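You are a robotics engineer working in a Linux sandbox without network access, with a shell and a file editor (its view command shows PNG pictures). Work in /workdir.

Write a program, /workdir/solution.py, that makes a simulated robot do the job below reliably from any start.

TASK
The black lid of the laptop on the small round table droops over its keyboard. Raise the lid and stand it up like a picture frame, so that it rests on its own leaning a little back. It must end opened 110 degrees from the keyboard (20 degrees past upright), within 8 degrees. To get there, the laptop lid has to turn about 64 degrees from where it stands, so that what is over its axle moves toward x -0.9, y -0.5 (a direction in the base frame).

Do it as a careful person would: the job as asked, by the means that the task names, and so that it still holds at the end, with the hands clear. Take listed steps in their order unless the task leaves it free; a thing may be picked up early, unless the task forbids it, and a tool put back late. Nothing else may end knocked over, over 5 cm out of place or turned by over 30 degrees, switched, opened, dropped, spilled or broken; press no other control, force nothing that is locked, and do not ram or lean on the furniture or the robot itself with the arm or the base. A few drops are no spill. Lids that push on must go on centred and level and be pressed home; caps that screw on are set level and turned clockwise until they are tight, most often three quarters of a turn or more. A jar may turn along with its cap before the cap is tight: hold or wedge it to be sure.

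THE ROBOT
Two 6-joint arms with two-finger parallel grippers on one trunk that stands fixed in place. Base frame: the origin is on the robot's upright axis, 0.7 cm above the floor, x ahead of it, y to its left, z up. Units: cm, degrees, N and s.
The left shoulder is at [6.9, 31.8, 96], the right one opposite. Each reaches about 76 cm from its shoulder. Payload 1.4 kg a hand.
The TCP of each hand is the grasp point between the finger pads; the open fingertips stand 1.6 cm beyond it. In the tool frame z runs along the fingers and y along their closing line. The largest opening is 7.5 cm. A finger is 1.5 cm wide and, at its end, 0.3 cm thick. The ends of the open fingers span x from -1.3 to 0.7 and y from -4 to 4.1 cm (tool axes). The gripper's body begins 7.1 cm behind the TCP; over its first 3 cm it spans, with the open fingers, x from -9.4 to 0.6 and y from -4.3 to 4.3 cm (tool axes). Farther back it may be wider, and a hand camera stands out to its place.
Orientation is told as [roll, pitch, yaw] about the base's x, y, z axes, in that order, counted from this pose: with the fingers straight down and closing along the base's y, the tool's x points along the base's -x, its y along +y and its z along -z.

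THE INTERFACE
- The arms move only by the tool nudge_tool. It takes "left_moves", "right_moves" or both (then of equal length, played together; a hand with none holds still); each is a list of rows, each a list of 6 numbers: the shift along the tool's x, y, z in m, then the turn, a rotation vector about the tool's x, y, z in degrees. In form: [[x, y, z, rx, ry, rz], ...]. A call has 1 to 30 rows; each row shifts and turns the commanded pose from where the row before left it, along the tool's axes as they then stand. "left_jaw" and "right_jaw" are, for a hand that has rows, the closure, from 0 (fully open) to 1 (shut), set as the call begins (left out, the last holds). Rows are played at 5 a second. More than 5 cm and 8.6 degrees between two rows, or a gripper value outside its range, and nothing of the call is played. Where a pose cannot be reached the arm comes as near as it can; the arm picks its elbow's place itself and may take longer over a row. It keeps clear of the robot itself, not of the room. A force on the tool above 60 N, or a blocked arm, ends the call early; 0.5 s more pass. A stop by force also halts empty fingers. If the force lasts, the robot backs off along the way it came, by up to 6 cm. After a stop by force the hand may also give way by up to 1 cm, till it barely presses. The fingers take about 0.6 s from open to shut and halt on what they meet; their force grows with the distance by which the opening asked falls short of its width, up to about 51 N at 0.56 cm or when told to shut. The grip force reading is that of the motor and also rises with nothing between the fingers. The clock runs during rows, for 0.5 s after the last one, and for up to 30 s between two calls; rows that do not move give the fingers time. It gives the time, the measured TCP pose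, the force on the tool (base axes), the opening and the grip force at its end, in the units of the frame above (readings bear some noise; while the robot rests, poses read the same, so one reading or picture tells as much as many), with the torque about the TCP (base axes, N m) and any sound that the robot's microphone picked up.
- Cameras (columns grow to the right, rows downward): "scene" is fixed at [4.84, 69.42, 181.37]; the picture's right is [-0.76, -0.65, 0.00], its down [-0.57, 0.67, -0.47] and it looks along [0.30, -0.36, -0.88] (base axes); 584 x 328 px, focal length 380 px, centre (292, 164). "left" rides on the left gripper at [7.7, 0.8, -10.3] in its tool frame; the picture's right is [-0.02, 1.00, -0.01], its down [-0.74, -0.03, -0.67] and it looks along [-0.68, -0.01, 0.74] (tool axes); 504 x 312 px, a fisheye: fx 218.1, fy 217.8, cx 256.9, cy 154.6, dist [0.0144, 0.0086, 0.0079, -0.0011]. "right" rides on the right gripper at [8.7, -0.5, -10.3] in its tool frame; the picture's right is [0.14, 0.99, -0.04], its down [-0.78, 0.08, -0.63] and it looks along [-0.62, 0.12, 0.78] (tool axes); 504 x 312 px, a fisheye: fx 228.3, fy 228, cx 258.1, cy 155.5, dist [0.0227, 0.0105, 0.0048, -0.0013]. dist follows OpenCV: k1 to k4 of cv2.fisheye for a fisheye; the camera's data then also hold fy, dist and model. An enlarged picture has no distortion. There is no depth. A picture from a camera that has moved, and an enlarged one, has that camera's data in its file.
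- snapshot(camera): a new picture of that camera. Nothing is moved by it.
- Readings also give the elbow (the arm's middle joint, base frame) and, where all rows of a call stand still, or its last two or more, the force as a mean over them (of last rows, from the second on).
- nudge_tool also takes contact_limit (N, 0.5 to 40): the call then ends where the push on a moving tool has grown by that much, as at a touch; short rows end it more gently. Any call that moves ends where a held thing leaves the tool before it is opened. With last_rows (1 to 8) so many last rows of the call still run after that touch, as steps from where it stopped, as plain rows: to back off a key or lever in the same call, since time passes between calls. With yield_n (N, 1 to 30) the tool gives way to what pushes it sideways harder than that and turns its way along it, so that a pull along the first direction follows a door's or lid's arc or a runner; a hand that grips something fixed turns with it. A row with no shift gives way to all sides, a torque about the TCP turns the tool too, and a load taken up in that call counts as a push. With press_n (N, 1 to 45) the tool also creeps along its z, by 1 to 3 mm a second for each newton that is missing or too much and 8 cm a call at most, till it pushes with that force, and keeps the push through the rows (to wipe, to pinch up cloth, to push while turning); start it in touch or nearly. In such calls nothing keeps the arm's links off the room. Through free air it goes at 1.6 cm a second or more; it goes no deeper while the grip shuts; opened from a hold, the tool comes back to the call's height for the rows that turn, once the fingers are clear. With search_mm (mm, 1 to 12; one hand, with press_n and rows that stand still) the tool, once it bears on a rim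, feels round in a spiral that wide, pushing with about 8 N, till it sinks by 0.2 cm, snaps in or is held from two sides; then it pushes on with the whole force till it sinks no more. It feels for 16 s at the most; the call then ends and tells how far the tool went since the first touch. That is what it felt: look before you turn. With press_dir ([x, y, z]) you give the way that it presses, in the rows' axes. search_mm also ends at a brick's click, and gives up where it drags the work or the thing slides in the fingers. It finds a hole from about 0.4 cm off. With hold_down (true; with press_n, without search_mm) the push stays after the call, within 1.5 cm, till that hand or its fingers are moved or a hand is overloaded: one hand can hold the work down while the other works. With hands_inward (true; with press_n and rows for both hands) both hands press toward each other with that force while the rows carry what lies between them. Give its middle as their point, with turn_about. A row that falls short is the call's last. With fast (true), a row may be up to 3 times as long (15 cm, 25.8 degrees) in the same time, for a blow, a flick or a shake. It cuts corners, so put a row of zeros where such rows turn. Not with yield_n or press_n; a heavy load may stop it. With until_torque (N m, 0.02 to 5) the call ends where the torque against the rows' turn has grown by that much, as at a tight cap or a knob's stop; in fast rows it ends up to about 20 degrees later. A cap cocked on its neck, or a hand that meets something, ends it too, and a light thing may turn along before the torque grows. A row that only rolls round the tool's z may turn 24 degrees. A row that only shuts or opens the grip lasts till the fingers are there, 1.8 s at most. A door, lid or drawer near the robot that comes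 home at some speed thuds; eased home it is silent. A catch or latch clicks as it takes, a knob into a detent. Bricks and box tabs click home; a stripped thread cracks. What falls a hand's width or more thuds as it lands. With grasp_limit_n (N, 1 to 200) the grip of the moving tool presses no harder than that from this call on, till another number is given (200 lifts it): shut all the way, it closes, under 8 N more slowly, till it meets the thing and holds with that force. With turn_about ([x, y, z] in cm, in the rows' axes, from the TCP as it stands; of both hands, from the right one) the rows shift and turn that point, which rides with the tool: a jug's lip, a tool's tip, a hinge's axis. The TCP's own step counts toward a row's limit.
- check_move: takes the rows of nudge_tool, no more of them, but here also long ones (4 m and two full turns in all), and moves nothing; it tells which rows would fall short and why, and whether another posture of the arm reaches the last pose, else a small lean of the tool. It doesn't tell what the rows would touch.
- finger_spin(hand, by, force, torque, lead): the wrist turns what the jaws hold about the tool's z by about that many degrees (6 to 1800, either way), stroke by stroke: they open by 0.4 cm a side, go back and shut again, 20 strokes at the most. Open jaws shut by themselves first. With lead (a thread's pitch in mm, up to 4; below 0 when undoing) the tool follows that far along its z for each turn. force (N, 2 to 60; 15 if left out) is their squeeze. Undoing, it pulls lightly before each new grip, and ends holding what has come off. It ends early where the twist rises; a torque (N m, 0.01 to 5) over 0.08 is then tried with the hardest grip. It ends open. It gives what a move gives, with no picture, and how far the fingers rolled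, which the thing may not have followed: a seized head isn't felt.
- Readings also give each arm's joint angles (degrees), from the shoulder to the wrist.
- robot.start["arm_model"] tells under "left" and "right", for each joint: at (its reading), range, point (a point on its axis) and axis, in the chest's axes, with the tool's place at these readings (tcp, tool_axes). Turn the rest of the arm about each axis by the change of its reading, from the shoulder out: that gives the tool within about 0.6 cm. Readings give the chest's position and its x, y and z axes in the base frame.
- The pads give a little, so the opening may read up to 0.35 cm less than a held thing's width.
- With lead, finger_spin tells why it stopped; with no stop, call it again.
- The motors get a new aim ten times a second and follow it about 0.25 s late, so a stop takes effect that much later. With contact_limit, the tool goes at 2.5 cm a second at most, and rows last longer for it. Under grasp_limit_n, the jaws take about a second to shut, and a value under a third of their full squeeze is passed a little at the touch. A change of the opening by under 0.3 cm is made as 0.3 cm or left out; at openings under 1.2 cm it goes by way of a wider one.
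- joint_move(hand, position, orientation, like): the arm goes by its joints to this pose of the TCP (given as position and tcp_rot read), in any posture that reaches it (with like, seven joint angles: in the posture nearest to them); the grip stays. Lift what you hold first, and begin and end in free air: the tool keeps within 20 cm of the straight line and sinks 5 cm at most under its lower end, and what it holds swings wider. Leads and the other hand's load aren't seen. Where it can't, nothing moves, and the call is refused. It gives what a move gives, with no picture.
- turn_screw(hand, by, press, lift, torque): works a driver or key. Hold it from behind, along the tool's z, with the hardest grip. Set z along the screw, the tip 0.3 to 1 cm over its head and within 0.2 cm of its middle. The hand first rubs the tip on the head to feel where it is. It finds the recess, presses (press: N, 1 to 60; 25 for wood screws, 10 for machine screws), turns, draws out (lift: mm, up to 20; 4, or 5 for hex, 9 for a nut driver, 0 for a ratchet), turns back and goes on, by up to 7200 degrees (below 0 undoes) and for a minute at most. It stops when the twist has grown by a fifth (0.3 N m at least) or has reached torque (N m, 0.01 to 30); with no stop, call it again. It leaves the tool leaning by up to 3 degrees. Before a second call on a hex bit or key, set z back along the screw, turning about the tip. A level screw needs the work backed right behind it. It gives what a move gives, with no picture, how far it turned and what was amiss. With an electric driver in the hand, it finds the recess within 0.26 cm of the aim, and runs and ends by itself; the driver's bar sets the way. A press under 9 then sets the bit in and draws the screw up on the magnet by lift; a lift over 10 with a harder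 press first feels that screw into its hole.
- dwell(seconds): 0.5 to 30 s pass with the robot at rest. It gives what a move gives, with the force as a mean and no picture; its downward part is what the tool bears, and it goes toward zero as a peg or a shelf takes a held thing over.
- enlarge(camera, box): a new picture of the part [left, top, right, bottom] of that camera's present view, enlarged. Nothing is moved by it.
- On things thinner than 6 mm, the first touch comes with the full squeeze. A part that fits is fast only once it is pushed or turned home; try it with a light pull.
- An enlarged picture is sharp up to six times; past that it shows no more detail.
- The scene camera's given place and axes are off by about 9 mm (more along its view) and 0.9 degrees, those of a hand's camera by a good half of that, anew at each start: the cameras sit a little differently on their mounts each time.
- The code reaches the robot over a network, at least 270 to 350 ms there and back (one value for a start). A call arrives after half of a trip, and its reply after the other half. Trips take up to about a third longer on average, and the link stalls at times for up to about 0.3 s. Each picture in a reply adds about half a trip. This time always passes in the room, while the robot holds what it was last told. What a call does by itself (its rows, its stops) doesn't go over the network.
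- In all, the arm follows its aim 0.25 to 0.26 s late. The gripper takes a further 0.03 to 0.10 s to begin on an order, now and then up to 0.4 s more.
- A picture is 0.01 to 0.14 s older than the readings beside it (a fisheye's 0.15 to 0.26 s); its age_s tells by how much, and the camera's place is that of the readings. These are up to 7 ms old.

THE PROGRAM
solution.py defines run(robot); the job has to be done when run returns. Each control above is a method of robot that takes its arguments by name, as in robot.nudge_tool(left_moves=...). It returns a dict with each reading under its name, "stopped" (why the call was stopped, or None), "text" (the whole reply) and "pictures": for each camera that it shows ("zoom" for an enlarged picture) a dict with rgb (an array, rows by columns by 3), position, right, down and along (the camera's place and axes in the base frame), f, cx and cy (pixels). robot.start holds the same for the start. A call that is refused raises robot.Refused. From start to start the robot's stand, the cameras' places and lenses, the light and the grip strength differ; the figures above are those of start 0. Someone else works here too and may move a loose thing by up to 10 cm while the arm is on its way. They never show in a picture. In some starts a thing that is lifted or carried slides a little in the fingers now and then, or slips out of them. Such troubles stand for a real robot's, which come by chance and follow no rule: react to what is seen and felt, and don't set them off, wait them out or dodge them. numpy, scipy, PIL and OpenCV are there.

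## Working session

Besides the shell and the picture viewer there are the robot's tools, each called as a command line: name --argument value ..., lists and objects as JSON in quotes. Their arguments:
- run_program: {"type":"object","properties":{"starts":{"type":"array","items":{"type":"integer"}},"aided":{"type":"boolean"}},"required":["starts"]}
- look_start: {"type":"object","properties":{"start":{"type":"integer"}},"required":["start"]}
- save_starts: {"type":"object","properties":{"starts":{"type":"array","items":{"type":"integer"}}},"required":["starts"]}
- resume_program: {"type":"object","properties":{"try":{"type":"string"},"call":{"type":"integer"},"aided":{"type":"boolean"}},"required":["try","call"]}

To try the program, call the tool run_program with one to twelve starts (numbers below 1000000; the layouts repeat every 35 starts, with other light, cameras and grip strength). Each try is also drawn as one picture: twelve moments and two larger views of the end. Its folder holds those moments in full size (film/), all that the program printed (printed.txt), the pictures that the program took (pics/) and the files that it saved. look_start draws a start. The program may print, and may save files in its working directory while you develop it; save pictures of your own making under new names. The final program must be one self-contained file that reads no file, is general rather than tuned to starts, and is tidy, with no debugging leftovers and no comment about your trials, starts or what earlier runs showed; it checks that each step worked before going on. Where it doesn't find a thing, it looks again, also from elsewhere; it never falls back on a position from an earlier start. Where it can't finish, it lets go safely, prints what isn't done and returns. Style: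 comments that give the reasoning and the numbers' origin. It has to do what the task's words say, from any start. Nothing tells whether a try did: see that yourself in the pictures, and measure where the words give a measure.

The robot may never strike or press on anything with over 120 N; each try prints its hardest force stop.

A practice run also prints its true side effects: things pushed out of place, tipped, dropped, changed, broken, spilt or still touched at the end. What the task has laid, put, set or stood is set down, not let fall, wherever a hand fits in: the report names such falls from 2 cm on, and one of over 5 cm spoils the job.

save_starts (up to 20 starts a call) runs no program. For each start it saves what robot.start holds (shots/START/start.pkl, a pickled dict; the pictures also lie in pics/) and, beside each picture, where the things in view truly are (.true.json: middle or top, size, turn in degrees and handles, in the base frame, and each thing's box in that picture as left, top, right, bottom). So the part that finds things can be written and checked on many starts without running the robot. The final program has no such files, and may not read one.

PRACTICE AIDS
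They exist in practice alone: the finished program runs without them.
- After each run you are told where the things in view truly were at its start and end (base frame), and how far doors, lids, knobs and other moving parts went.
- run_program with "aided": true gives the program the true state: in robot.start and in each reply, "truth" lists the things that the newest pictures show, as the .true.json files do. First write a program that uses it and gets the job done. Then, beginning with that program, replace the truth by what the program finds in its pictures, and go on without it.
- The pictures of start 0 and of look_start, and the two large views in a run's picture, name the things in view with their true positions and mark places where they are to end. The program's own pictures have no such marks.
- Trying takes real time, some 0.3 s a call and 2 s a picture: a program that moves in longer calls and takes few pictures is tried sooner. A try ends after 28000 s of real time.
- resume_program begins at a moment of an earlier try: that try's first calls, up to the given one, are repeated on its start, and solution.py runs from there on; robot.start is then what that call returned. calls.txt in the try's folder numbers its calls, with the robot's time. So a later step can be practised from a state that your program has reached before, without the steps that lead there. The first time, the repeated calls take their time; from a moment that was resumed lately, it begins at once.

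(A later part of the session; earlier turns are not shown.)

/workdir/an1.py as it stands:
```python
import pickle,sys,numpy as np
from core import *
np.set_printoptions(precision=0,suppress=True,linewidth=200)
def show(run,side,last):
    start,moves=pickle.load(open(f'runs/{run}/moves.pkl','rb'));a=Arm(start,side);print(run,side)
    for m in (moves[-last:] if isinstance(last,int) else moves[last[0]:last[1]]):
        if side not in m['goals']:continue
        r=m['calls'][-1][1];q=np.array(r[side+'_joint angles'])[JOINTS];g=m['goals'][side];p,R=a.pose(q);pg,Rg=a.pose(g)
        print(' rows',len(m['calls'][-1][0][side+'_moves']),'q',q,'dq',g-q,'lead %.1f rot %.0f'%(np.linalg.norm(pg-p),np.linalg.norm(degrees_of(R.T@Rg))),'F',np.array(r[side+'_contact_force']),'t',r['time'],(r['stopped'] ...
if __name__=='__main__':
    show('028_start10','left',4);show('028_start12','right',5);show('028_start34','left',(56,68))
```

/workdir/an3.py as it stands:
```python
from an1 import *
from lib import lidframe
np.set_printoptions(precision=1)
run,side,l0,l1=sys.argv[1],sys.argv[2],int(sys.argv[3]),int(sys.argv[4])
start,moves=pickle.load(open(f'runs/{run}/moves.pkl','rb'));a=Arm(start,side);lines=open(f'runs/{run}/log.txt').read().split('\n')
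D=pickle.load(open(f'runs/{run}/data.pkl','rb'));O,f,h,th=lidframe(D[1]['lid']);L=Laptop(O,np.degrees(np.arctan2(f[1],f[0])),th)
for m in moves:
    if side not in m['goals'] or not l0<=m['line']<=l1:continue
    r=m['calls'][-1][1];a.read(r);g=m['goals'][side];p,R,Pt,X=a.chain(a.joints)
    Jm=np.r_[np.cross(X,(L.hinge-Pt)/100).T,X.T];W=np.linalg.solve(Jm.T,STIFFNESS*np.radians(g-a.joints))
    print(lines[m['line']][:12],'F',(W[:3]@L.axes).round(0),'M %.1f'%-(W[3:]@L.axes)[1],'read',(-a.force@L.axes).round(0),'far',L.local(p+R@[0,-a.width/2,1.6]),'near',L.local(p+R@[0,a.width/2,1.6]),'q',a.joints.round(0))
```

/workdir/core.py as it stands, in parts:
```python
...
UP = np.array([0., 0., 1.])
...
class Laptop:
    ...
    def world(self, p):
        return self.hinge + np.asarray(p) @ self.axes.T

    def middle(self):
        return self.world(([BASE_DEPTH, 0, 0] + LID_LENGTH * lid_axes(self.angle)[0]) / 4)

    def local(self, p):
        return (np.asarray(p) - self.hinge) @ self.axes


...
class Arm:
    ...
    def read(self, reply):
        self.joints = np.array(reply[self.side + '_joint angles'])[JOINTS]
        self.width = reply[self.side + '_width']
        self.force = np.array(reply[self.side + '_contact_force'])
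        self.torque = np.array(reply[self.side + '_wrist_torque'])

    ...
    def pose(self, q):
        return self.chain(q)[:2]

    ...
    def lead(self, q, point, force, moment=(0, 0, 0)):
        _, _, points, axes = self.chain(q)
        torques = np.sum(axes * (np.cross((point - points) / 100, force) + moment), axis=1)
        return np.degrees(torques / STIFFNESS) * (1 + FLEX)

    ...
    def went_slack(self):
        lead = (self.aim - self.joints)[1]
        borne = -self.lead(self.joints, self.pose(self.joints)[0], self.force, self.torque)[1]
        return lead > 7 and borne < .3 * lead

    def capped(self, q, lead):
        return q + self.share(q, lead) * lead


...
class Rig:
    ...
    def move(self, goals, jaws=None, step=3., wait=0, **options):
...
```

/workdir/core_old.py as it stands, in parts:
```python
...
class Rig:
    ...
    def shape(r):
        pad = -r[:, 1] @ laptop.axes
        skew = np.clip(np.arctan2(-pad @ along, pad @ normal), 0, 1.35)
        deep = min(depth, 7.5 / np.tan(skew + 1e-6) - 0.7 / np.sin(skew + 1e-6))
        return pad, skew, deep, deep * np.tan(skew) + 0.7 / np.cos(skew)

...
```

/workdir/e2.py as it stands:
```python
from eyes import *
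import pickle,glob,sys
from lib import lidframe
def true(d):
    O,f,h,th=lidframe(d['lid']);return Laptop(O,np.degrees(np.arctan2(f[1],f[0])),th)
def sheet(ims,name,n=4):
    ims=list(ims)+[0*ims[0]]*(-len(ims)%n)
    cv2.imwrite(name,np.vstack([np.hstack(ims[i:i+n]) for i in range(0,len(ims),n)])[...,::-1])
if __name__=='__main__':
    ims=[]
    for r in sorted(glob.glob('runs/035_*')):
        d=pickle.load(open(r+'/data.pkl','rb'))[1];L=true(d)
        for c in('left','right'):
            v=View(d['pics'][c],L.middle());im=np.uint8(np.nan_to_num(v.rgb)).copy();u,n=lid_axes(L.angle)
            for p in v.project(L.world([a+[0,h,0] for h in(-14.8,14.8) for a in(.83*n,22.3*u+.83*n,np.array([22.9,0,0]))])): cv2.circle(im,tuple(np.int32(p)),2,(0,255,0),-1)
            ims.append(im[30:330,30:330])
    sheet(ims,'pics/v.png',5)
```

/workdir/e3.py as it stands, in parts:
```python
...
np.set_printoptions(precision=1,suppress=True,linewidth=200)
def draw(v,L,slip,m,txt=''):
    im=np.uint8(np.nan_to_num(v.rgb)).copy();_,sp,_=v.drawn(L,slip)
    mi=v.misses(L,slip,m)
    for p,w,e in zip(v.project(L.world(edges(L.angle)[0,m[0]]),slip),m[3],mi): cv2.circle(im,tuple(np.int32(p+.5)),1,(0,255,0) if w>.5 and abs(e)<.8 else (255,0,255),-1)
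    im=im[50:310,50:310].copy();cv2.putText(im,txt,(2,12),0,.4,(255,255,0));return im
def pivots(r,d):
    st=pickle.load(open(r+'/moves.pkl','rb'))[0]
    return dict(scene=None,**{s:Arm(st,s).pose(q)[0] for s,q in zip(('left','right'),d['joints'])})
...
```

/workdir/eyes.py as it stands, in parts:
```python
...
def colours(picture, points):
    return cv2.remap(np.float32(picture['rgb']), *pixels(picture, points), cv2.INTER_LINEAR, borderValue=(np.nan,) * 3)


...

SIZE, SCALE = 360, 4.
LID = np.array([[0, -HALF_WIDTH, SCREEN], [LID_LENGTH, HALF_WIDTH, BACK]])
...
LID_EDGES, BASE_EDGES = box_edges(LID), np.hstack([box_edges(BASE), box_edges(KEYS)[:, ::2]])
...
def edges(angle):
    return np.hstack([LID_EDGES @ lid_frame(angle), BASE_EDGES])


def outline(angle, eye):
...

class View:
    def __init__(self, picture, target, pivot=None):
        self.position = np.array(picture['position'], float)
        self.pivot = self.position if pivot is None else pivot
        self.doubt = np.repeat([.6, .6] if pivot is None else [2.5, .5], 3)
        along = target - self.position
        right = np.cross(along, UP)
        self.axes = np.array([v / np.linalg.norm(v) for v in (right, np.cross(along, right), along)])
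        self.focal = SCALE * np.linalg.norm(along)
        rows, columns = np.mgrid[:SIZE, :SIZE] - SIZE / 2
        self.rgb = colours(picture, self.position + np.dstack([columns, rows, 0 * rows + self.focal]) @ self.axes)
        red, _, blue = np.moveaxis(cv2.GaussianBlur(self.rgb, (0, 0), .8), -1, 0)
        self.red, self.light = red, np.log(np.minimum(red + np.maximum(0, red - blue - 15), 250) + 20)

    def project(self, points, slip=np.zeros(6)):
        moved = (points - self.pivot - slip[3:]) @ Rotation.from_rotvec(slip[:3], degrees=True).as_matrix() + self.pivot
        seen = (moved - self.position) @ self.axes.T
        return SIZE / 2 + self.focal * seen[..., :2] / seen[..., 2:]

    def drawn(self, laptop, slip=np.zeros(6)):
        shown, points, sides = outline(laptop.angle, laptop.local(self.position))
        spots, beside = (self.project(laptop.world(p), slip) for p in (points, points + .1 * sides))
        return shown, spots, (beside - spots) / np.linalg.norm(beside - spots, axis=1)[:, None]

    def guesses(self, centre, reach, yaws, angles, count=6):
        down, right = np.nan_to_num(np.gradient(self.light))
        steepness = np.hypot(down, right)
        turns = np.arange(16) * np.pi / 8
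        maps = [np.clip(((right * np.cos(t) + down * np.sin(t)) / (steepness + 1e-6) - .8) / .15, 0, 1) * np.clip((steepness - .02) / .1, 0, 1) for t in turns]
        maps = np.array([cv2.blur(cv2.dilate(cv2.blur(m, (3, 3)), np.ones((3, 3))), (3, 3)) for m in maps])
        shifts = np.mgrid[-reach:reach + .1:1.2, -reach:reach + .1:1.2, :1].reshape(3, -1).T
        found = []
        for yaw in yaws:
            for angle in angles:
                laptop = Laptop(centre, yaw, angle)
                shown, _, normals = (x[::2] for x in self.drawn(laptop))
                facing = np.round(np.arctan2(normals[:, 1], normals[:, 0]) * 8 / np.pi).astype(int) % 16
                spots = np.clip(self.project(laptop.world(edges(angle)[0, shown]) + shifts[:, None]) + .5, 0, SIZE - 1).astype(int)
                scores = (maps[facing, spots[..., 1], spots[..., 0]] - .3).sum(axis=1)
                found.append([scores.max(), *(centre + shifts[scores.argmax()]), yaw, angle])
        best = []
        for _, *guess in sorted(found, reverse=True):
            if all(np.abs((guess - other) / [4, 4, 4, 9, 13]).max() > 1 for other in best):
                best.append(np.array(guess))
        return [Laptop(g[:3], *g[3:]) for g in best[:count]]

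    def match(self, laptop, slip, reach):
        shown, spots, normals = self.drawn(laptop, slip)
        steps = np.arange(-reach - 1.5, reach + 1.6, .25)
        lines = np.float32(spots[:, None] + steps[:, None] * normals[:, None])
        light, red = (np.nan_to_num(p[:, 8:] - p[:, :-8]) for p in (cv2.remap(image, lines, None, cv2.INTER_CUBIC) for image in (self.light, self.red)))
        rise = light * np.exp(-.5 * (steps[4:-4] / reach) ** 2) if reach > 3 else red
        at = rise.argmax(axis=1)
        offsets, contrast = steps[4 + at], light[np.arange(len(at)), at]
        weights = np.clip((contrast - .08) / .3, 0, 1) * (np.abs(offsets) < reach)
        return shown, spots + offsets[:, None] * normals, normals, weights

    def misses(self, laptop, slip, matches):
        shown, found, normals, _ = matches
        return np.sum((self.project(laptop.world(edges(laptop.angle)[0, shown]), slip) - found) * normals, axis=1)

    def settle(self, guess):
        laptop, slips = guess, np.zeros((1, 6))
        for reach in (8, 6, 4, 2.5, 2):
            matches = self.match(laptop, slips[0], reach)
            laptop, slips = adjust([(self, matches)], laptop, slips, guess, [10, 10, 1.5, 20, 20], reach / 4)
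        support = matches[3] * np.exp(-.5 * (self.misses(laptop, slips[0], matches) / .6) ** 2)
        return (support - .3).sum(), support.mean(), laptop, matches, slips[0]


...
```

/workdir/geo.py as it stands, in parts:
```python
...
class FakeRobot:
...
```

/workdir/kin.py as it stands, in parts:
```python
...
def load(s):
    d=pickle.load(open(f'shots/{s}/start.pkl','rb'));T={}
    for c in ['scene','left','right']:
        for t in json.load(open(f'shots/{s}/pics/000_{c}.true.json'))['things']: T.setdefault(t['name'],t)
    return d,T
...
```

View /workdir/pics/v.png

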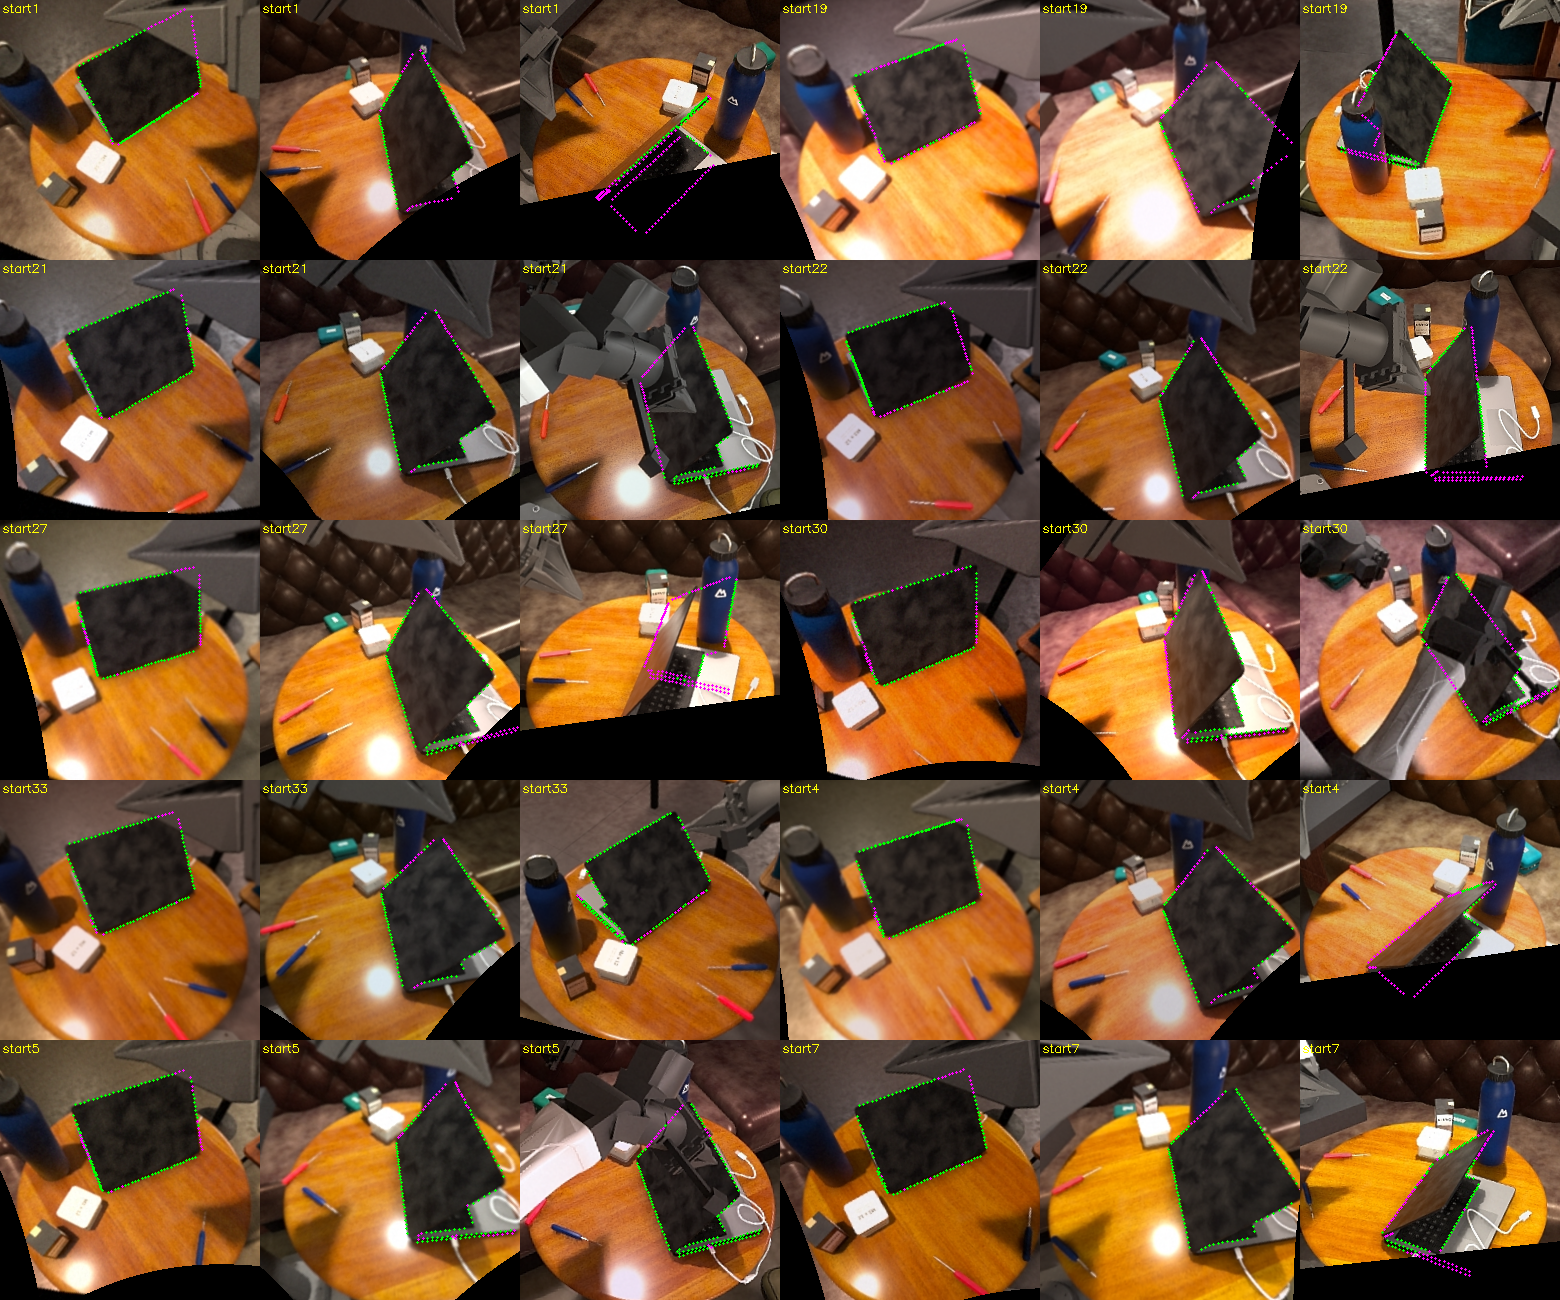

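```bash
cd /workdir; python - <<'E'
s=open('eyes.py').read()
i=s.index('class View')
s=s[:i]+'''class View:
    def __init__(self, picture, target, pivot=None):
        self.position = np.array(picture['position'], float)
        self.pivot = self.position if pivot is None else pivot
        self.doubt = np.repeat([.6, .6, .7] if pivot is None else [2.5, .5, .7], [3, 3, 1])
        along = target - self.position
        right = np.cross(along, UP)
        self.axes = np.array([v / np.linalg.norm(v) for v in (right, np.cross(along, right), along)])
        self.focal = SCALE * np.linalg.norm(along)
        rows, columns = np.mgrid[:SIZE, :SIZE] - SIZE / 2
        self.rgb = colours(picture, self.position + np.dstack([columns, rows, 0 * rows + self.focal]) @ self.axes)
        red, _, blue = np.moveaxis(cv2.GaussianBlur(self.rgb, (0, 0), .8), -1, 0)
        self.red, self.light = red, np.log(np.minimum(red + np.maximum(0, red - blue - 15), 400) + 20)
        down, right = np.nan_to_num(np.gradient(self.light))
        steepness = np.hypot(down, right) + 1e-6
        maps = [np.clip(((right * np.cos(t) + down * np.sin(t)) / steepness - .8) / .15, 0, 1) * np.clip((steepness - .02) / .1, 0, 1)
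                for t in np.arange(16) * np.pi / 8]
        self.maps = np.array([cv2.blur(cv2.dilate(cv2.blur(m, (3, 3)), np.ones((3, 3))), (3, 3)) for m in maps])

    def project(self, points, slip=np.zeros(7)):
        moved = (points - self.pivot - slip[3:6]) @ Rotation.from_rotvec(slip[:3], degrees=True).as_matrix() + self.pivot
        seen = (moved - self.position) @ self.axes.T
        return SIZE / 2 + self.focal * seen[..., :2] / seen[..., 2:]

    def drawn(self, laptop, slip=np.zeros(7)):
        shown, points, sides = outline(laptop.angle, laptop.local(self.position))
        spots, beside = (self.project(laptop.world(p), slip) for p in (points, points + .1 * sides))
        normals = (beside - spots) / np.linalg.norm(beside - spots, axis=1)[:, None]
        return shown, spots - slip[6] * normals, normals

    def scores(self, spots, normals):
        facing = np.round(np.arctan2(normals[:, 1], normals[:, 0]) * 8 / np.pi).astype(int) % 16
        spots = np.clip(spots + .5, 0, SIZE - 1).astype(int)
        return (self.maps[facing, spots[..., 1], spots[..., 0]] - .3).sum(axis=1)

    def guesses(self, centre, reach, yaws, angles, count=3):
        shifts = np.mgrid[-reach:reach + .1:1.2, -reach:reach + .1:1.2, :1].reshape(3, -1).T
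        found = []
        for yaw in yaws:
            for angle in angles:
                laptop = Laptop(centre, yaw, angle)
                shown, _, normals = (x[::2] for x in self.drawn(laptop))
                scores = self.scores(self.project(laptop.world(edges(angle)[0, shown]) + shifts[:, None]), normals)
                found.append([scores.max(), *(centre + shifts[scores.argmax()]), yaw, angle])
        best = []
        for _, *guess in sorted(found, reverse=True):
            if all(np.abs((guess - other) / [4, 4, 4, 9, 13]).max() > 1 for other in best):
                best.append(np.array(guess))
        return [Laptop(g[:3], *g[3:]) for g in best[:count]]

    def match(self, laptop, slip, reach, roam):
        shown, spots, normals = self.drawn(laptop, slip)
        if roam:
            most = self.focal * np.radians(3 * self.doubt[0]) + 6
            shifts = np.mgrid[-most:most:2, -most:most:2].reshape(2, -1).T
            spots += shifts[self.scores(spots + shifts[:, None], normals).argmax()]
        steps = np.arange(-reach - 1.5, reach + 1.6, .25)
        lines = np.float32(spots[:, None] + steps[:, None] * normals[:, None])
        light, red = (np.nan_to_num(p[:, 8:] - p[:, :-8]) for p in (cv2.remap(image, lines, None, cv2.INTER_CUBIC) for image in (self.light, self.red)))
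        rise = light * np.exp(-.5 * (steps[4:-4] / reach) ** 2) if reach > 3 else red
        at = rise.argmax(axis=1)
        offsets, contrast = steps[4 + at], light[np.arange(len(at)), at]
        weights = np.clip((contrast - .06) / .2, 0, 1) * (np.abs(offsets) < reach)
        return shown, spots + offsets[:, None] * normals, normals, weights

    def misses(self, laptop, slip, matches):
        shown, found, normals, _ = matches
        return np.sum((self.project(laptop.world(edges(laptop.angle)[0, shown]), slip) - found) * normals, axis=1) - slip[6]


def settle(views, guess, doubt=(10, 10, 1.5, 20, 20)):
    start = np.r_[guess.hinge, guess.yaw, guess.angle, np.zeros(7 * len(views))]
    doubt = np.concatenate([doubt] + [view.doubt for view in views])

    def parts(x):
        return [(view, Laptop(x[:3], *x[3:5]), slip) for view, slip in zip(views, x[5:].reshape(-1, 7))]

    def misses(x):
        return np.concatenate([view.misses(laptop, slip, m) for (view, laptop, slip), m in zip(parts(x), matches)])

    def errors(x):
        off = misses(x)
        return np.r_[(x - start) / doubt, EDGE_W * weights * off / (1 + (4 * off / reach) ** 2) ** .3]
    x = start
    for reach in (8, 6, 4, 2.5, 2):
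        matches = [view.match(laptop, slip, reach, reach == 8) for view, laptop, slip in parts(x)]
        weights = np.concatenate([m[3] for m in matches])
        x = least_squares(errors, x, method='lm', ftol=1e-3).x
    support = weights * np.exp(-.5 * (misses(x) / .7) ** 2)
    return (support - .3).sum(), support.mean(), Laptop(x[:3], *x[3:5]), matches, x[5:].reshape(-1, 7)
EDGE_W=1.
'''
open('eyes.py','w').write(s)
E
cat > e4.py <<'E'
from e3 import *
import eyes
def w(r):
    out=[]
    for d in pickle.load(open(r+'/data.pkl','rb')):
        L=true(d);pv=pivots(r,d);st=pickle.load(open(r+'/moves.pkl','rb'))[0]
        for c in('left','right','scene'):
            v=View(d['pics'][c],L.middle(),pv[c]);v.doubt[3:6]=1.5
            sc,su,F,m,sl=settle([v],L,[.001]*5);mi=v.misses(F,sl[0],m[0])
            R=Arm(st,c).pose(d['joints'][c=='right'])[1] if c!='scene' else v.axes.T
            out.append((r,c,su,sl[0],R,m[0][0],m[0][3],mi))
    return out
if __name__=='__main__':
    O=sum(mp.Pool(2).map(w,sorted(glob.glob('runs/035_*'))),[]);pickle.dump(O,open('/tmp/O.pkl','wb'))
    E=np.hstack([LID_EDGES,BASE_EDGES]);names=[('lid' if i<LID_EDGES.shape[1] else 'base')+str(np.where(t>0,np.nan,p).round(1)) for i,(p,t) in enumerate(zip(*E))]
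    D={}
    for r,c,su,sl,R,sh,wt,mi in O:
        if su>.45:
            for i,a,b in zip(sh,wt,mi): D.setdefault((names[i],c),[]).append((a,b))
    for k in sorted(D):
        a,b=np.array(D[k]).T
        if (a>.5).sum()>60: print(k,len(a),'w %.2f med %.2f sd %.2f'%(a.mean(),np.median(b[a>.5]),b[a>.5].std()))
    np.set_printoptions(precision=2)
    for c in('left','right','scene'):
        S=np.array([np.r_[sl[:3]@R,sl[3:6]@R,sl[6],su] for r,cc,su,sl,R,*_ in O if cc==c and su>.45]);print(c,len(S),S.mean(0),S.std(0))
    S=np.array([np.r_[sl[:3]@R,sl[3:6]@R] for r,cc,su,sl,R,*_ in O if cc!='scene' and su>.45])
    f=least_squares(lambda p:(S[:,3:]+np.cross(np.radians(S[:,:3]),p)).ravel(),np.zeros(3));print('pivot',f.x,f.fun.reshape(-1,3).std(0))
E
python e4.py
```

```text
('base[  nan -13.5   0. ]', 'right') 258 w 0.96 med -0.22 sd 0.24
('base[  nan -13.5   0. ]', 'scene') 126 w 0.53 med -0.25 sd 0.36
('base[  nan -14.8   0. ]', 'right') 420 w 0.94 med -0.00 sd 0.29
('base[  nan -14.8   0. ]', 'scene') 231 w 0.52 med -0.01 sd 0.30
('base[  nan -14.8  -1.5]', 'right') 462 w 0.79 med 0.02 sd 0.71
('base[  nan -14.8  -1.5]', 'scene') 231 w 0.42 med 0.03 sd 0.49
('base[ 0.1  nan -1.5]', 'left') 308 w 1.00 med -0.15 sd 0.41
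('base[ nan 13.5  0. ]', 'scene') 87 w 0.93 med -0.20 sd 0.19
('base[ nan 14.8  0. ]', 'scene') 123 w 0.70 med -0.01 sd 0.11
('base[ nan 14.8 -1.5]', 'left') 211 w 0.77 med 0.28 sd 0.61
('base[ nan 14.8 -1.5]', 'scene') 126 w 0.76 med -0.03 sd 0.39
('base[13.5  nan  0. ]', 'right') 168 w 0.98 med -0.17 sd 0.26
('base[13.5  nan  0. ]', 'scene') 268 w 0.64 med -0.19 sd 0.30
('lid[  nan -14.8   0.1]', 'right') 240 w 0.84 med 0.09 sd 0.34
('lid[  nan -14.8   0.8]', 'left') 600 w 0.86 med 0.24 sd 0.42
('lid[  nan -14.8   0.8]', 'scene') 120 w 0.99 med -0.01 sd 0.21
('lid[ nan 14.8  0.1]', 'left') 379 w 0.92 med 0.02 sd 0.43
('lid[ nan 14.8  0.8]', 'left') 377 w 0.91 med 0.06 sd 0.39
('lid[ nan 14.8  0.8]', 'right') 580 w 0.58 med -0.04 sd 0.49
('lid[ nan 14.8  0.8]', 'scene') 280 w 0.52 med 0.26 sd 0.49
('lid[0.  nan 0.8]', 'left') 616 w 1.00 med -0.14 sd 0.41
('lid[0.  nan 0.8]', 'right') 812 w 1.00 med -0.00 sd 0.24
('lid[0.  nan 0.8]', 'scene') 476 w 0.91 med -0.01 sd 0.24
('lid[22.3  nan  0.1]', 'left') 756 w 0.95 med -0.05 sd 0.26
('lid[22.3  nan  0.1]', 'right') 812 w 0.73 med 0.01 sd 0.40
('lid[22.3  nan  0.1]', 'scene') 458 w 0.69 med 0.05 sd 0.37
('lid[22.3  nan  0.8]', 'left') 140 w 0.84 med -0.02 sd 0.27
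left 30 [-1.41 -0.12 -0.29  0.33 -0.46 -0.55 -0.24  0.81] [1.1  0.96 2.53 0.44 0.51 0.5  0.2  0.07]
right 29 [-1.9  -0.77  0.77  0.3  -0.06  0.25 -0.15  0.74] [1.77 2.13 2.49 0.62 0.79 0.97 0.14 0.04]
scene 20 [ 0.07 -0.11  0.1   0.21  0.12 -0.15  0.02  0.61] [0.25 0.38 0.25 0.67 0.48 0.67 0.2  0.13]
pivot [ 2.14  2.58 -2.01] [0.53 0.65 0.84]
```

```bash
cd /workdir; cat > e5.py <<'E'
from e3 import *
import eyes
CFG=[dict(),dict(cams=('left','right')),dict(cams=('scene',)),dict(W=2),dict(W=.5),dict(hd=[2.5,.7,.3]),dict(hd=[2.5,.6,.3],sd=[.45,.6,.3]),dict(hd=[2.5,.6,.3],sd=[.45,.6,.3],nopiv=1)]
def w(r):
    out=[]
    for d in pickle.load(open(r+'/data.pkl','rb'))[:3]:
        L=true(d);pv=pivots(r,d);o=[]
        for cfg in CFG:
            eyes.EDGE_W=cfg.get('W',1);V=[]
            for c in cfg.get('cams',('left','right','scene')):
                v=View(d['pics'][c],L.middle(),pv[c]);V.append(v);k='sd' if c=='scene' else 'hd'
                if k in cfg: v.doubt=np.repeat(cfg[k],[3,3,1])
                if cfg.get('nopiv'): v.pivot=v.position
            sc,su,F,m,sl=settle(V,Laptop(np.r_[L.hinge[:2]+1,75.5],L.yaw+2,L.angle-2),[10,10,3,20,20]);o.append(np.r_[L.local(F.hinge),F.yaw-L.yaw,F.angle-L.angle,su])
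        out.append(o)
    return out
if __name__=='__main__':
    O=np.array(sum(mp.Pool(2).map(w,sorted(glob.glob('runs/035_*'))),[]));np.set_printoptions(precision=2)
    for k,c in enumerate(CFG): print(c,'\n  ',O[:,k].mean(0),O[:,k].std(0)[:5],np.abs(O[:,k]).max(0)[:5])
E
time python e5.py
```

```text
{} 
   [ 0.53 -0.08  0.13 -0.28  0.56  0.68] [0.58 0.52 0.63 0.52 0.55] [1.43 1.12 1.35 1.25 1.55]
{'cams': ('left', 'right')} 
   [ 0.56 -0.03  0.11 -0.98  0.22  0.76] [0.73 0.58 0.7  0.93 1.11] [2.26 1.45 1.6  2.33 2.82]
{'cams': ('scene',)} 
   [ 0.28 -0.22 -0.26 -0.09  0.24  0.55] [1.17 0.81 1.37 0.46 2.08] [2.8  3.28 5.31 1.1  9.61]
{'W': 2} 
   [ 0.67 -0.04  0.04 -0.41  0.59  0.69] [0.61 0.45 0.56 0.55 0.6 ] [1.78 0.74 1.03 1.21 1.85]
{'W': 0.5} 
   [ 0.39 -0.08  0.04 -0.16  0.43  0.65] [0.49 0.55 0.62 0.54 0.55] [1.32 1.46 1.46 1.31 1.37]
{'hd': [2.5, 0.7, 0.3]} 
   [ 0.46 -0.07  0.19 -0.22  0.54  0.68] [0.59 0.48 0.5  0.52 0.55] [1.54 0.97 1.15 1.08 1.58]
{'hd': [2.5, 0.6, 0.3], 'sd': [0.45, 0.6, 0.3]} 
   [ 0.46 -0.08  0.18 -0.18  0.58  0.68] [0.62 0.51 0.5  0.52 0.59] [1.49 1.06 1.14 1.12 1.73]
{'hd': [2.5, 0.6, 0.3], 'sd': [0.45, 0.6, 0.3], 'nopiv': 1} 
   [ 0.41 -0.09  0.24 -0.26  0.53  0.68] [0.73 0.57 0.44 0.55 0.58] [1.59 1.24 1.06 1.28 1.74]
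real	0m26.233s
user	0m42.176s
sys	0m0.958s
```

```bash
cd /workdir; python - <<'E'
s=open('eyes.py').read()
s=s.replace("SIZE, SCALE = 360, 4.","SIZE, SCALE = 520, 4.")
s=s.replace("""        self.focal = SCALE * np.linalg.norm(along)
        rows, columns = np.mgrid[:SIZE, :SIZE] - SIZE / 2
        self.rgb = colours(picture, self.position + np.dstack([columns, rows, 0 * rows + self.focal]) @ self.axes)""","""        self.focal = max(225, SCALE * np.linalg.norm(along))
        y, x = (np.mgrid[:SIZE, :SIZE] - SIZE / 2) / self.focal
        self.rgb = colours(picture, self.position + np.dstack([x, y, 1 - (x * x + y * y) / 4]) @ self.axes)""")
s=s.replace("self.focal * seen[..., :2] / seen[..., 2:]","2 * self.focal * seen[..., :2] / (seen[..., 2:] + np.linalg.norm(seen, axis=-1, keepdims=True))")
s=s.replace("[.6, .6, .7] if pivot is None else [2.5, .5, .7]","[.5, .6, .3] if pivot is None else [2.5, .7, .3]")
open('eyes.py','w').write(s)
s=open('e3.py').read()
s=s.replace("im=im[50:310,50:310].copy()","im=cv2.resize(im[crop:SIZE-crop,crop:SIZE-crop],(260,260),interpolation=cv2.INTER_AREA)").replace("txt=''):","txt='',crop=130):").replace("np.int32(p+.5)),1,","np.int32(p+.5)),1+(crop<100),")
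open('e3.py','w').write(s)
E
cat > e6.py <<'E'
from e3 import *
def w(r):
    out=[];seen=set()
    for d in pickle.load(open(r+'/data.pkl','rb')):
        if d['tag'] not in('near','hook') or not d['lid']:continue
        c='right' if d['tag']=='near' else 'left'
        if c=='left' and d['widths'][0]<7 or c in seen: continue
        seen.add(c)
        L=true(d);pv=pivots(r,d)
        v=View(d['pics'][c],L.world([10,-5,8]),pv[c]);v.doubt[3:6]=1.
        sc,su,F,m,sl=settle([v],L,[.001]*3+[.3,.3])
        out.append((f"{r[5:]} {c[0]} th{L.angle:.0f} {sc:.0f} {su:.2f} r{sl[0][:3]@L.axes} t{sl[0][3:6]@L.axes}",draw(v,F,sl[0],m[0],r[5:],0)))
    return out
if __name__=='__main__':
    O=sum(mp.Pool(2).map(w,sorted(glob.glob('runs/03[24]_*'))),[])
    for o,_ in O:print(o)
    sheet([i for _,i in O],'pics/v.png',6)
E
python e6.py
```

```text
032_start10 r th51 -26 0.15 r[1.1 0.1 0.7] t[ 0.1 -0.8  0.5]
032_start10 l th59 4 0.34 r[ 2.   2.  -1.4] t[-1.5 -0.3 -1.3]
032_start12 r th62 1 0.31 r[ 3.6 -0.4  7.6] t[-0.3  0.4 -0.5]
032_start12 l th62 26 0.57 r[ 3.5 -1.2 -4. ] t[-0.7  0.5  0.4]
032_start16 r th61 -9 0.25 r[ 7.8  3.6 10.2] t[-0.3  0.3  0.5]
032_start16 l th61 9 0.40 r[-0.2  0.9  0.4] t[-0.3  0.4 -0.5]
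032_start34 r th49 -16 0.21 r[-2.4  1.9  1.1] t[ 0.3 -1.   0.4]
032_start34 l th56 9 0.39 r[-0.1  0.9  0.9] t[-0.6 -0.3 -0.2]
034_start0 l th46 18 0.48 r[ 2.9 -1.5 -1.9] t[ 0.5 -0.3  0.4]
034_start0 r th47 5 0.33 r[-1.3 -4.5  2.3] t[-0.8 -0.1  0.6]
034_start10 r th51 -20 0.19 r[ 3.2  2.1 13. ] t[-0.6  1.6 -1.2]
034_start10 l th59 24 0.55 r[ 2.3  2.8 -0.4] t[-0.3  1.  -0.4]
034_start12 r th62 3 0.32 r[ 3.5 -1.2  8.1] t[-0.2  1.9 -0.5]
034_start12 l th62 19 0.49 r[ 3.3 -0.1 -3.5] t[-0.6  0.4  0.1]
034_start16 r th61 -10 0.24 r[ 7.7  3.7 10.1] t[-0.3  0.3  0.6]
034_start16 l th61 14 0.42 r[-0.3  0.8  1.3] t[-0.1  0.2  0.1]
034_start34 r th49 -14 0.22 r[-2.4  1.9  1.2] t[ 0.3 -1.   0.4]
034_start9 l th64 26 0.57 r[0.2 1.3 0.6] t[0.2 0.5 1.1]
```

View /workdir/pics/v.png

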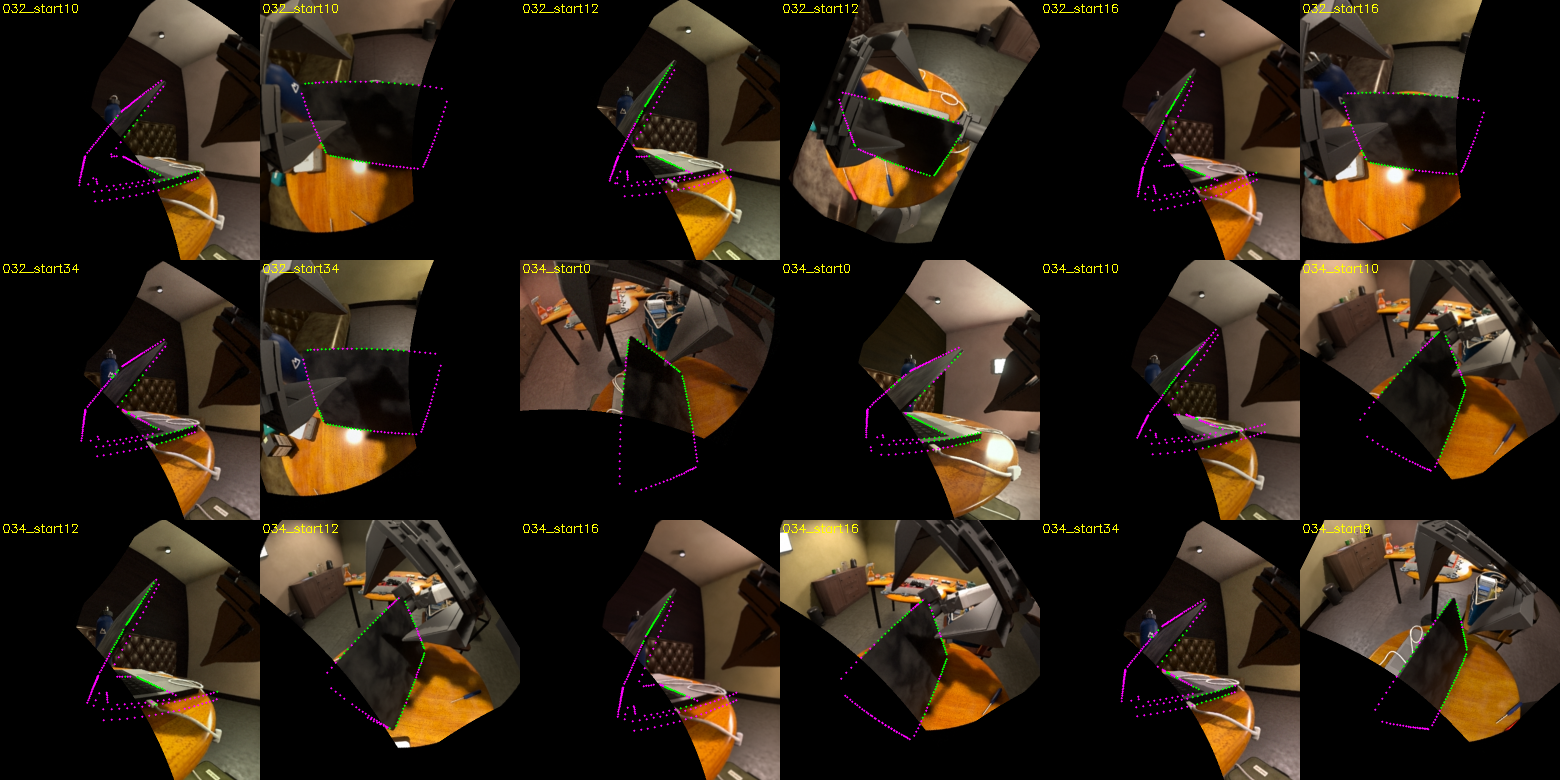

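```bash
cd /workdir; sed -i 's/6\*r\[:,2\]@along\]/6*(r[:,2]@along-P["a"]),.1*min(0,q[4]-24)]/; s/dict(U=12,G=45,zz=0)/dict(U=15,G=45,zz=0,a=.3)/' st21.py; python st21.py "[R(34,1,3,5,mut=.6,V=1)]" 2>&1 | cut -c1-75 | tail -22;  python st21.py "[R(n,s,3,5) for n in (34,33,11,18,8,12,5) for s in (1,2)]" 2>&1 | tail -15
```

```text
34 th0 49 tau 5.0 pad 0.54 mut 0.60 k6 th 48.7 d(-10.7 -1.5) yaw -3.1 tilt 
                 ~~~~~~~~~^^^^^^^^^^^^^^^^
  File "/workdir/core.py", line 167, in move
    raise Halted(reply['stopped'] or 'the arms went slack')
core.Halted: the arms went slack
"""

The above exception was the direct cause of the following exception:

Traceback (most recent call last):
  File "/workdir/st21.py", line 38, in <module>
    for r in mp.Pool(2).imap(one,eval(sys.argv[1])):print(r)
             ~~~~~~~~~~~~~~~^^^^^^^^^^^^^^^^^^^^^^^
core.Halted: the arms went slack
```

```bash
cd /workdir; sed -i 's/return lead > 7 and borne < .3 \* lead/return self.strain(self.aim) > 25 and lead > 7 and borne < .3 * lead/' core.py; python -u st21.py "[R(34,1,3,5,mut=.6,V=1)]" 2>&1 | cut -c1-75 | tail -22;  python st21.py "[R(n,s,3,5) for n in (34,33,11,18,8,12,5) for s in (1,2)]" 2>&1 | tail -15
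```

```text
[  1.  91.  44. -78.  25.  72.] [[-0.62 -0.76  0.19]
 [ 0.3   0.    0.95]
 [-0.73  0.65  0.23]] [  9.35 -13.    11.74]
1.1 push 2.0 th 48.7 d(-1.0 -0.5) yaw -3.3 tilt 0.0 rightf0>lid [ 32.  -0. 
2.1 push 3.3 th 48.7 d(-1.7 -0.7) yaw -4.2 tilt 0.0 rightf0>lid [ 33.  -0. 
3.5 push 4.8 th 48.7 d(-3.2 -0.8) yaw -3.6 tilt 0.0 rightf0>lid [ 34.   1. 
5.3 push 5.7 th 48.7 d(-5.1 -0.9) yaw -2.9 tilt 0.0 rightf0>lid [ 31.  -0. 
7.3 push 6.0 th 48.7 d(-6.9 -1.1) yaw -3.0 tilt 0.0 rightf0>lid [ 32.  -0. 
9.2 push 6.1 th 48.7 d(-8.8 -1.3) yaw -3.3 tilt 0.0 rightf0>lid [ 32.   0. 
11.1 push 6.1 th 48.7 d(-10.7 -1.5) yaw -3.1 tilt 0.0 rightf0>lid [ 31.  -1
34 th0 49 tau 5.0 pad 0.54 mut 0.60 k6 th 48.7 d(-10.7 -1.5) yaw -3.1 tilt 
                                                                                               ~~~~~~~~~^^^^^^^^^^^^^^^^^^^^^^^^^^^^^^^^^^^^^^^^^^^^^^^^^^^^
  File "/workdir/core.py", line 167, in move
    raise Halted(reply['stopped'] or 'the arms went slack')
core.Halted: stopped (right hand): the arm was blocked
"""

The above exception was the direct cause of the following exception:

Traceback (most recent call last):
  File "/workdir/st21.py", line 38, in <module>
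    for r in mp.Pool(2).imap(one,eval(sys.argv[1])):print(r)
             ~~~~~~~~~~~~~~~^^^^^^^^^^^^^^^^^^^^^^^
core.Halted: stopped (right hand): the arm was blocked
```

```bash
cd /workdir; python - <<'E'
s=open('st21.py').read()
s=s.replace("self.move({arm:arm.capped(q,arm.lead(q,there.world([10,0,P['zz']]),push*way))},step=1)","self.move({arm:np.clip(arm.capped(q,arm.lead(q,there.world([10,0,P['zz']]),push*way)),arm.low-[0,0,5,6,0,0],arm.high)},step=1)")
s=s.replace("    k=slide(j,j.right,side_pose,Laptop(L.world([-11,-1.5,0]),L.yaw,L.angle),s,V)","    try:k=slide(j,j.right,side_pose,Laptop(L.world([-11,-1.5,0]),L.yaw,L.angle),s,V)\n    except Halted as x:\n        import traceback;k=traceback.format_exc().split('\\n')[4][-60:]+str(j.right.joints.round(0))")
open('st21.py','w').write(s)
E
python st21.py "[R(n,s,3,5) for n in (34,33,11,18,8,12,5) for s in (1,2)]" 2>&1 | tail -15; python -c "
import geo;print(geo.FakeRobot(0).start['arm_model']['right']['range'])"
```

```text
34 th0 49 tau 5.0 pad 0.54 mut 0.53 k19 th 48.7 d(-8.9 -1.1) yaw -6.9 tilt 0.0  maxtilt 0{}
34 th0 49 tau 4.8 pad 0.78 mut 0.53 k19 th 48.7 d(-8.2 -0.6) yaw -6.8 tilt 0.0  maxtilt 0{}
33 th0 46 tau 3.9 pad 0.66 mut 0.40 k19 th 45.7 d(-9.7 -0.7) yaw -4.2 tilt 0.0  maxtilt 0{}
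33 th0 46 tau 3.6 pad 0.55 mut 0.44 k19 th 45.7 d(-10.0 -0.9) yaw -3.9 tilt 0.0  maxtilt 0{}
11 th0 46 tau 4.8 pad 0.44 mut 0.54 k19 th 45.7 d(-8.5 -0.6) yaw -6.5 tilt 0.0  maxtilt 0{}
11 th0 46 tau 4.1 pad 0.43 mut 0.54 k19 th 45.7 d(-3.1 -0.4) yaw -7.0 tilt 0.0  maxtilt 0{}
18 th0 46 tau 4.3 pad 0.43 mut 0.31 k19 th 45.7 d(-5.0 0.1) yaw -9.1 tilt 0.0  maxtilt 0{('lid', 'small parts box'): 6}
18 th0 46 tau 4.9 pad 0.63 mut 0.45 k19 th 45.7 d(-4.7 -0.0) yaw -8.6 tilt 0.0  maxtilt 0{}
8 th0 50 tau 3.2 pad 0.55 mut 0.34 k19 th 50.5 d(-7.0 -0.1) yaw -9.8 tilt 0.0  maxtilt 0{}
8 th0 50 tau 5.0 pad 0.60 mut 0.29 k19 th 50.5 d(-6.5 -0.1) yaw -10.1 tilt 0.0  maxtilt 0{}
12 th0 62 tau 3.9 pad 0.50 mut 0.35 k11 th 62.1 d(-10.7 -0.6) yaw 0.2 tilt 0.0  maxtilt 0{}
12 th0 62 tau 3.1 pad 0.57 mut 0.28 k19 th 62.1 d(-5.2 -0.1) yaw -7.9 tilt 0.0  maxtilt 0{('lid', 'small parts box'): 2}
5 th0 51 tau 5.0 pad 0.72 mut 0.40 k19 th 51.5 d(-4.0 -0.1) yaw -4.6 tilt 0.0  maxtilt 0{}
5 th0 51 tau 3.3 pad 0.59 mut 0.54 k19 th 51.5 d(-2.3 -0.6) yaw -6.9 tilt 0.0  maxtilt 0{}
[[-148.0, 173.0], [-88.0, 118.0], [0.0, 0.0], [2.0, 175.0], [-88.0, 88.0], [2.0, 178.0], [-118.0, 118.0]]
```

```bash
cd /workdir; python - <<'E'
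from e2 import *
np.set_printoptions(precision=1,suppress=True)
D=pickle.load(open('runs/034_start34/data.pkl','rb'));L0=true(D[0]);ims=[]
for d in D:
    if d['tag']=='dragged':
        T={t['name']:t for ts in d['things'] for t in (ts['things'] if isinstance(ts,dict) else ts)}
        print(L0.local(d['lid']['centre']),L0.local(d['lid']['handles'][0]),d['lid']['now'],d['lid']['axis'],'laptop' in T and L0.local(T['laptop']['centre']))
        if not ims: ims=[cv2.resize(np.asarray(d['pics'][c]['rgb']),(504,312)) for c in ('scene','left','right')]
d=D[-1];print(L0.local(d['lid']['centre']),L0.local(d['lid']['handles'][0]),d['lid']['now'])
sheet(ims,'pics/v.png',3)
E
python an3.py 034_start34 right 24 35 | cut -c1-170
```

```text
[ 5.6 -0.   9.6] [11.8 -0.  18.7] 54.2 [-0.16, -0.99, 0.0] [11.3 -0.  -0.3]
[ 5.4 -0.   9.7] [11.4  0.  18.9] 54.4 [-0.16, -0.99, 0.0] [11.3 -0.  -0.2]
[5.3 0.  9.7] [11.2 -0.  19. ] 54.5 [-0.16, -0.99, 0.0] [11.2 -0.  -0.1]
[ 5.5 -0.   9.6] [11.7 -0.  18.8] 54.6 [-0.16, -0.99, 0.0] [11.2 -0.  -0.4]
[5.8 0.  9.4] [12.2 -0.1 18.4] 54.5
drag d 0 s 7 F [129.  85.  45.] M -49.5 read [10.  8.  1.] far [13.7 -1.4 21. ] near [ 7.9 -1.4 16.3] q [ 25.  66.  27.  38.  80. -63.]
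drag d 0 s 7 F [156. 106.  41.] M -55.0 read [14.  8. -4.] far [14.8 -0.1 20. ] near [ 9.2  0.2 15.1] q [ 25.  69.  26.  32.  80. -63.]
drag d 0 s 7 F [140.  98.  32.] M -48.8 read [ 9.  7. -5.] far [14.7  0.8 20. ] near [ 9.1  1.1 15. ] q [ 26.  70.  25.  32.  81. -62.]
drag d 0 s 7 F [99. 71. 21.] M -34.3 read [-2. -2. -8.] far [13.4  1.5 17.4] near [ 7.5  1.6 12.8] q [ 27.  71.  26.  34.  80. -61.]
drag d -0 s  F [31. 23.  6.] M -11.9 read [-8. -6. -3.] far [13.3  1.6 17.5] near [ 7.3  1.7 13. ] q [ 26.  71.  24.  34.  77. -61.]
drag d 4 s 6 F [53. 41. 15.] M -20.4 read [-10.  -3.  -2.] far [12.6  1.6 17.5] near [ 6.5  1.7 13.2] q [ 27.  70.  25.  36.  77. -60.]
drag d 14 s  F [84. 66. 25.] M -32.7 read [ 1.  6. -3.] far [11.6  1.5 18. ] near [ 5.4  1.6 13.8] q [ 28.  68.  27.  38.  78. -59.]
drag d 15 s  F [48. 42. 10.] M -20.5 read [-1.  4. -6.] far [11.3  1.6 17.8] near [ 5.1  1.6 13.6] q [ 28.  68.  26.  39.  79. -59.]
drag d 14 s  F [32. 30.  2.] M -14.9 read [-4.  4. -9.] far [11.3  1.7 17.6] near [ 5.   1.7 13.5] q [ 28.  69.  26.  39.  79. -59.]
drag d 11 s  F [-11.  -1. -11.] M 0.4 read [-3.  4. -9.] far [11.6  1.6 17.4] near [ 5.4  1.7 13.3] q [ 28.  70.  25.  39.  79. -59.]
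drag d 11 s  F [ 4.  9. -7.] M -5.0 read [ -4.   2. -10.] far [11.7  1.6 17.4] near [ 5.4  1.7 13.2] q [ 28.  70.  25.  38.  79. -59.]
drag d 7 s 6 F [65. 53. 12.] M -26.5 read [-10.  -1.  -9.] far [12.1  1.5 17.1] near [ 5.9  1.7 12.8] q [ 28.  69.  26.  36.  79. -59.]
drag d 7 s 6 F [42. 36.  6.] M -18.4 read [-9. -1. -9.] far [12.1  1.5 17.3] near [ 5.9  1.7 13. ] q [ 28.  69.  27.  36.  79. -59.]
drag d 8 s 6 F [-28. -15. -15.] M 6.5 read [-4.  3. -8.] far [12.   1.6 17.3] near [ 5.8  1.7 13. ] q [ 28.  70.  25.  37.  79. -59.]
drag d 8 s 6 F [ 9. 12. -4.] M -6.9 read [-10.  -2. -10.] far [12.   1.5 17.3] near [ 5.8  1.6 13. ] q [ 28.  69.  26.  37.  79. -59.]
```

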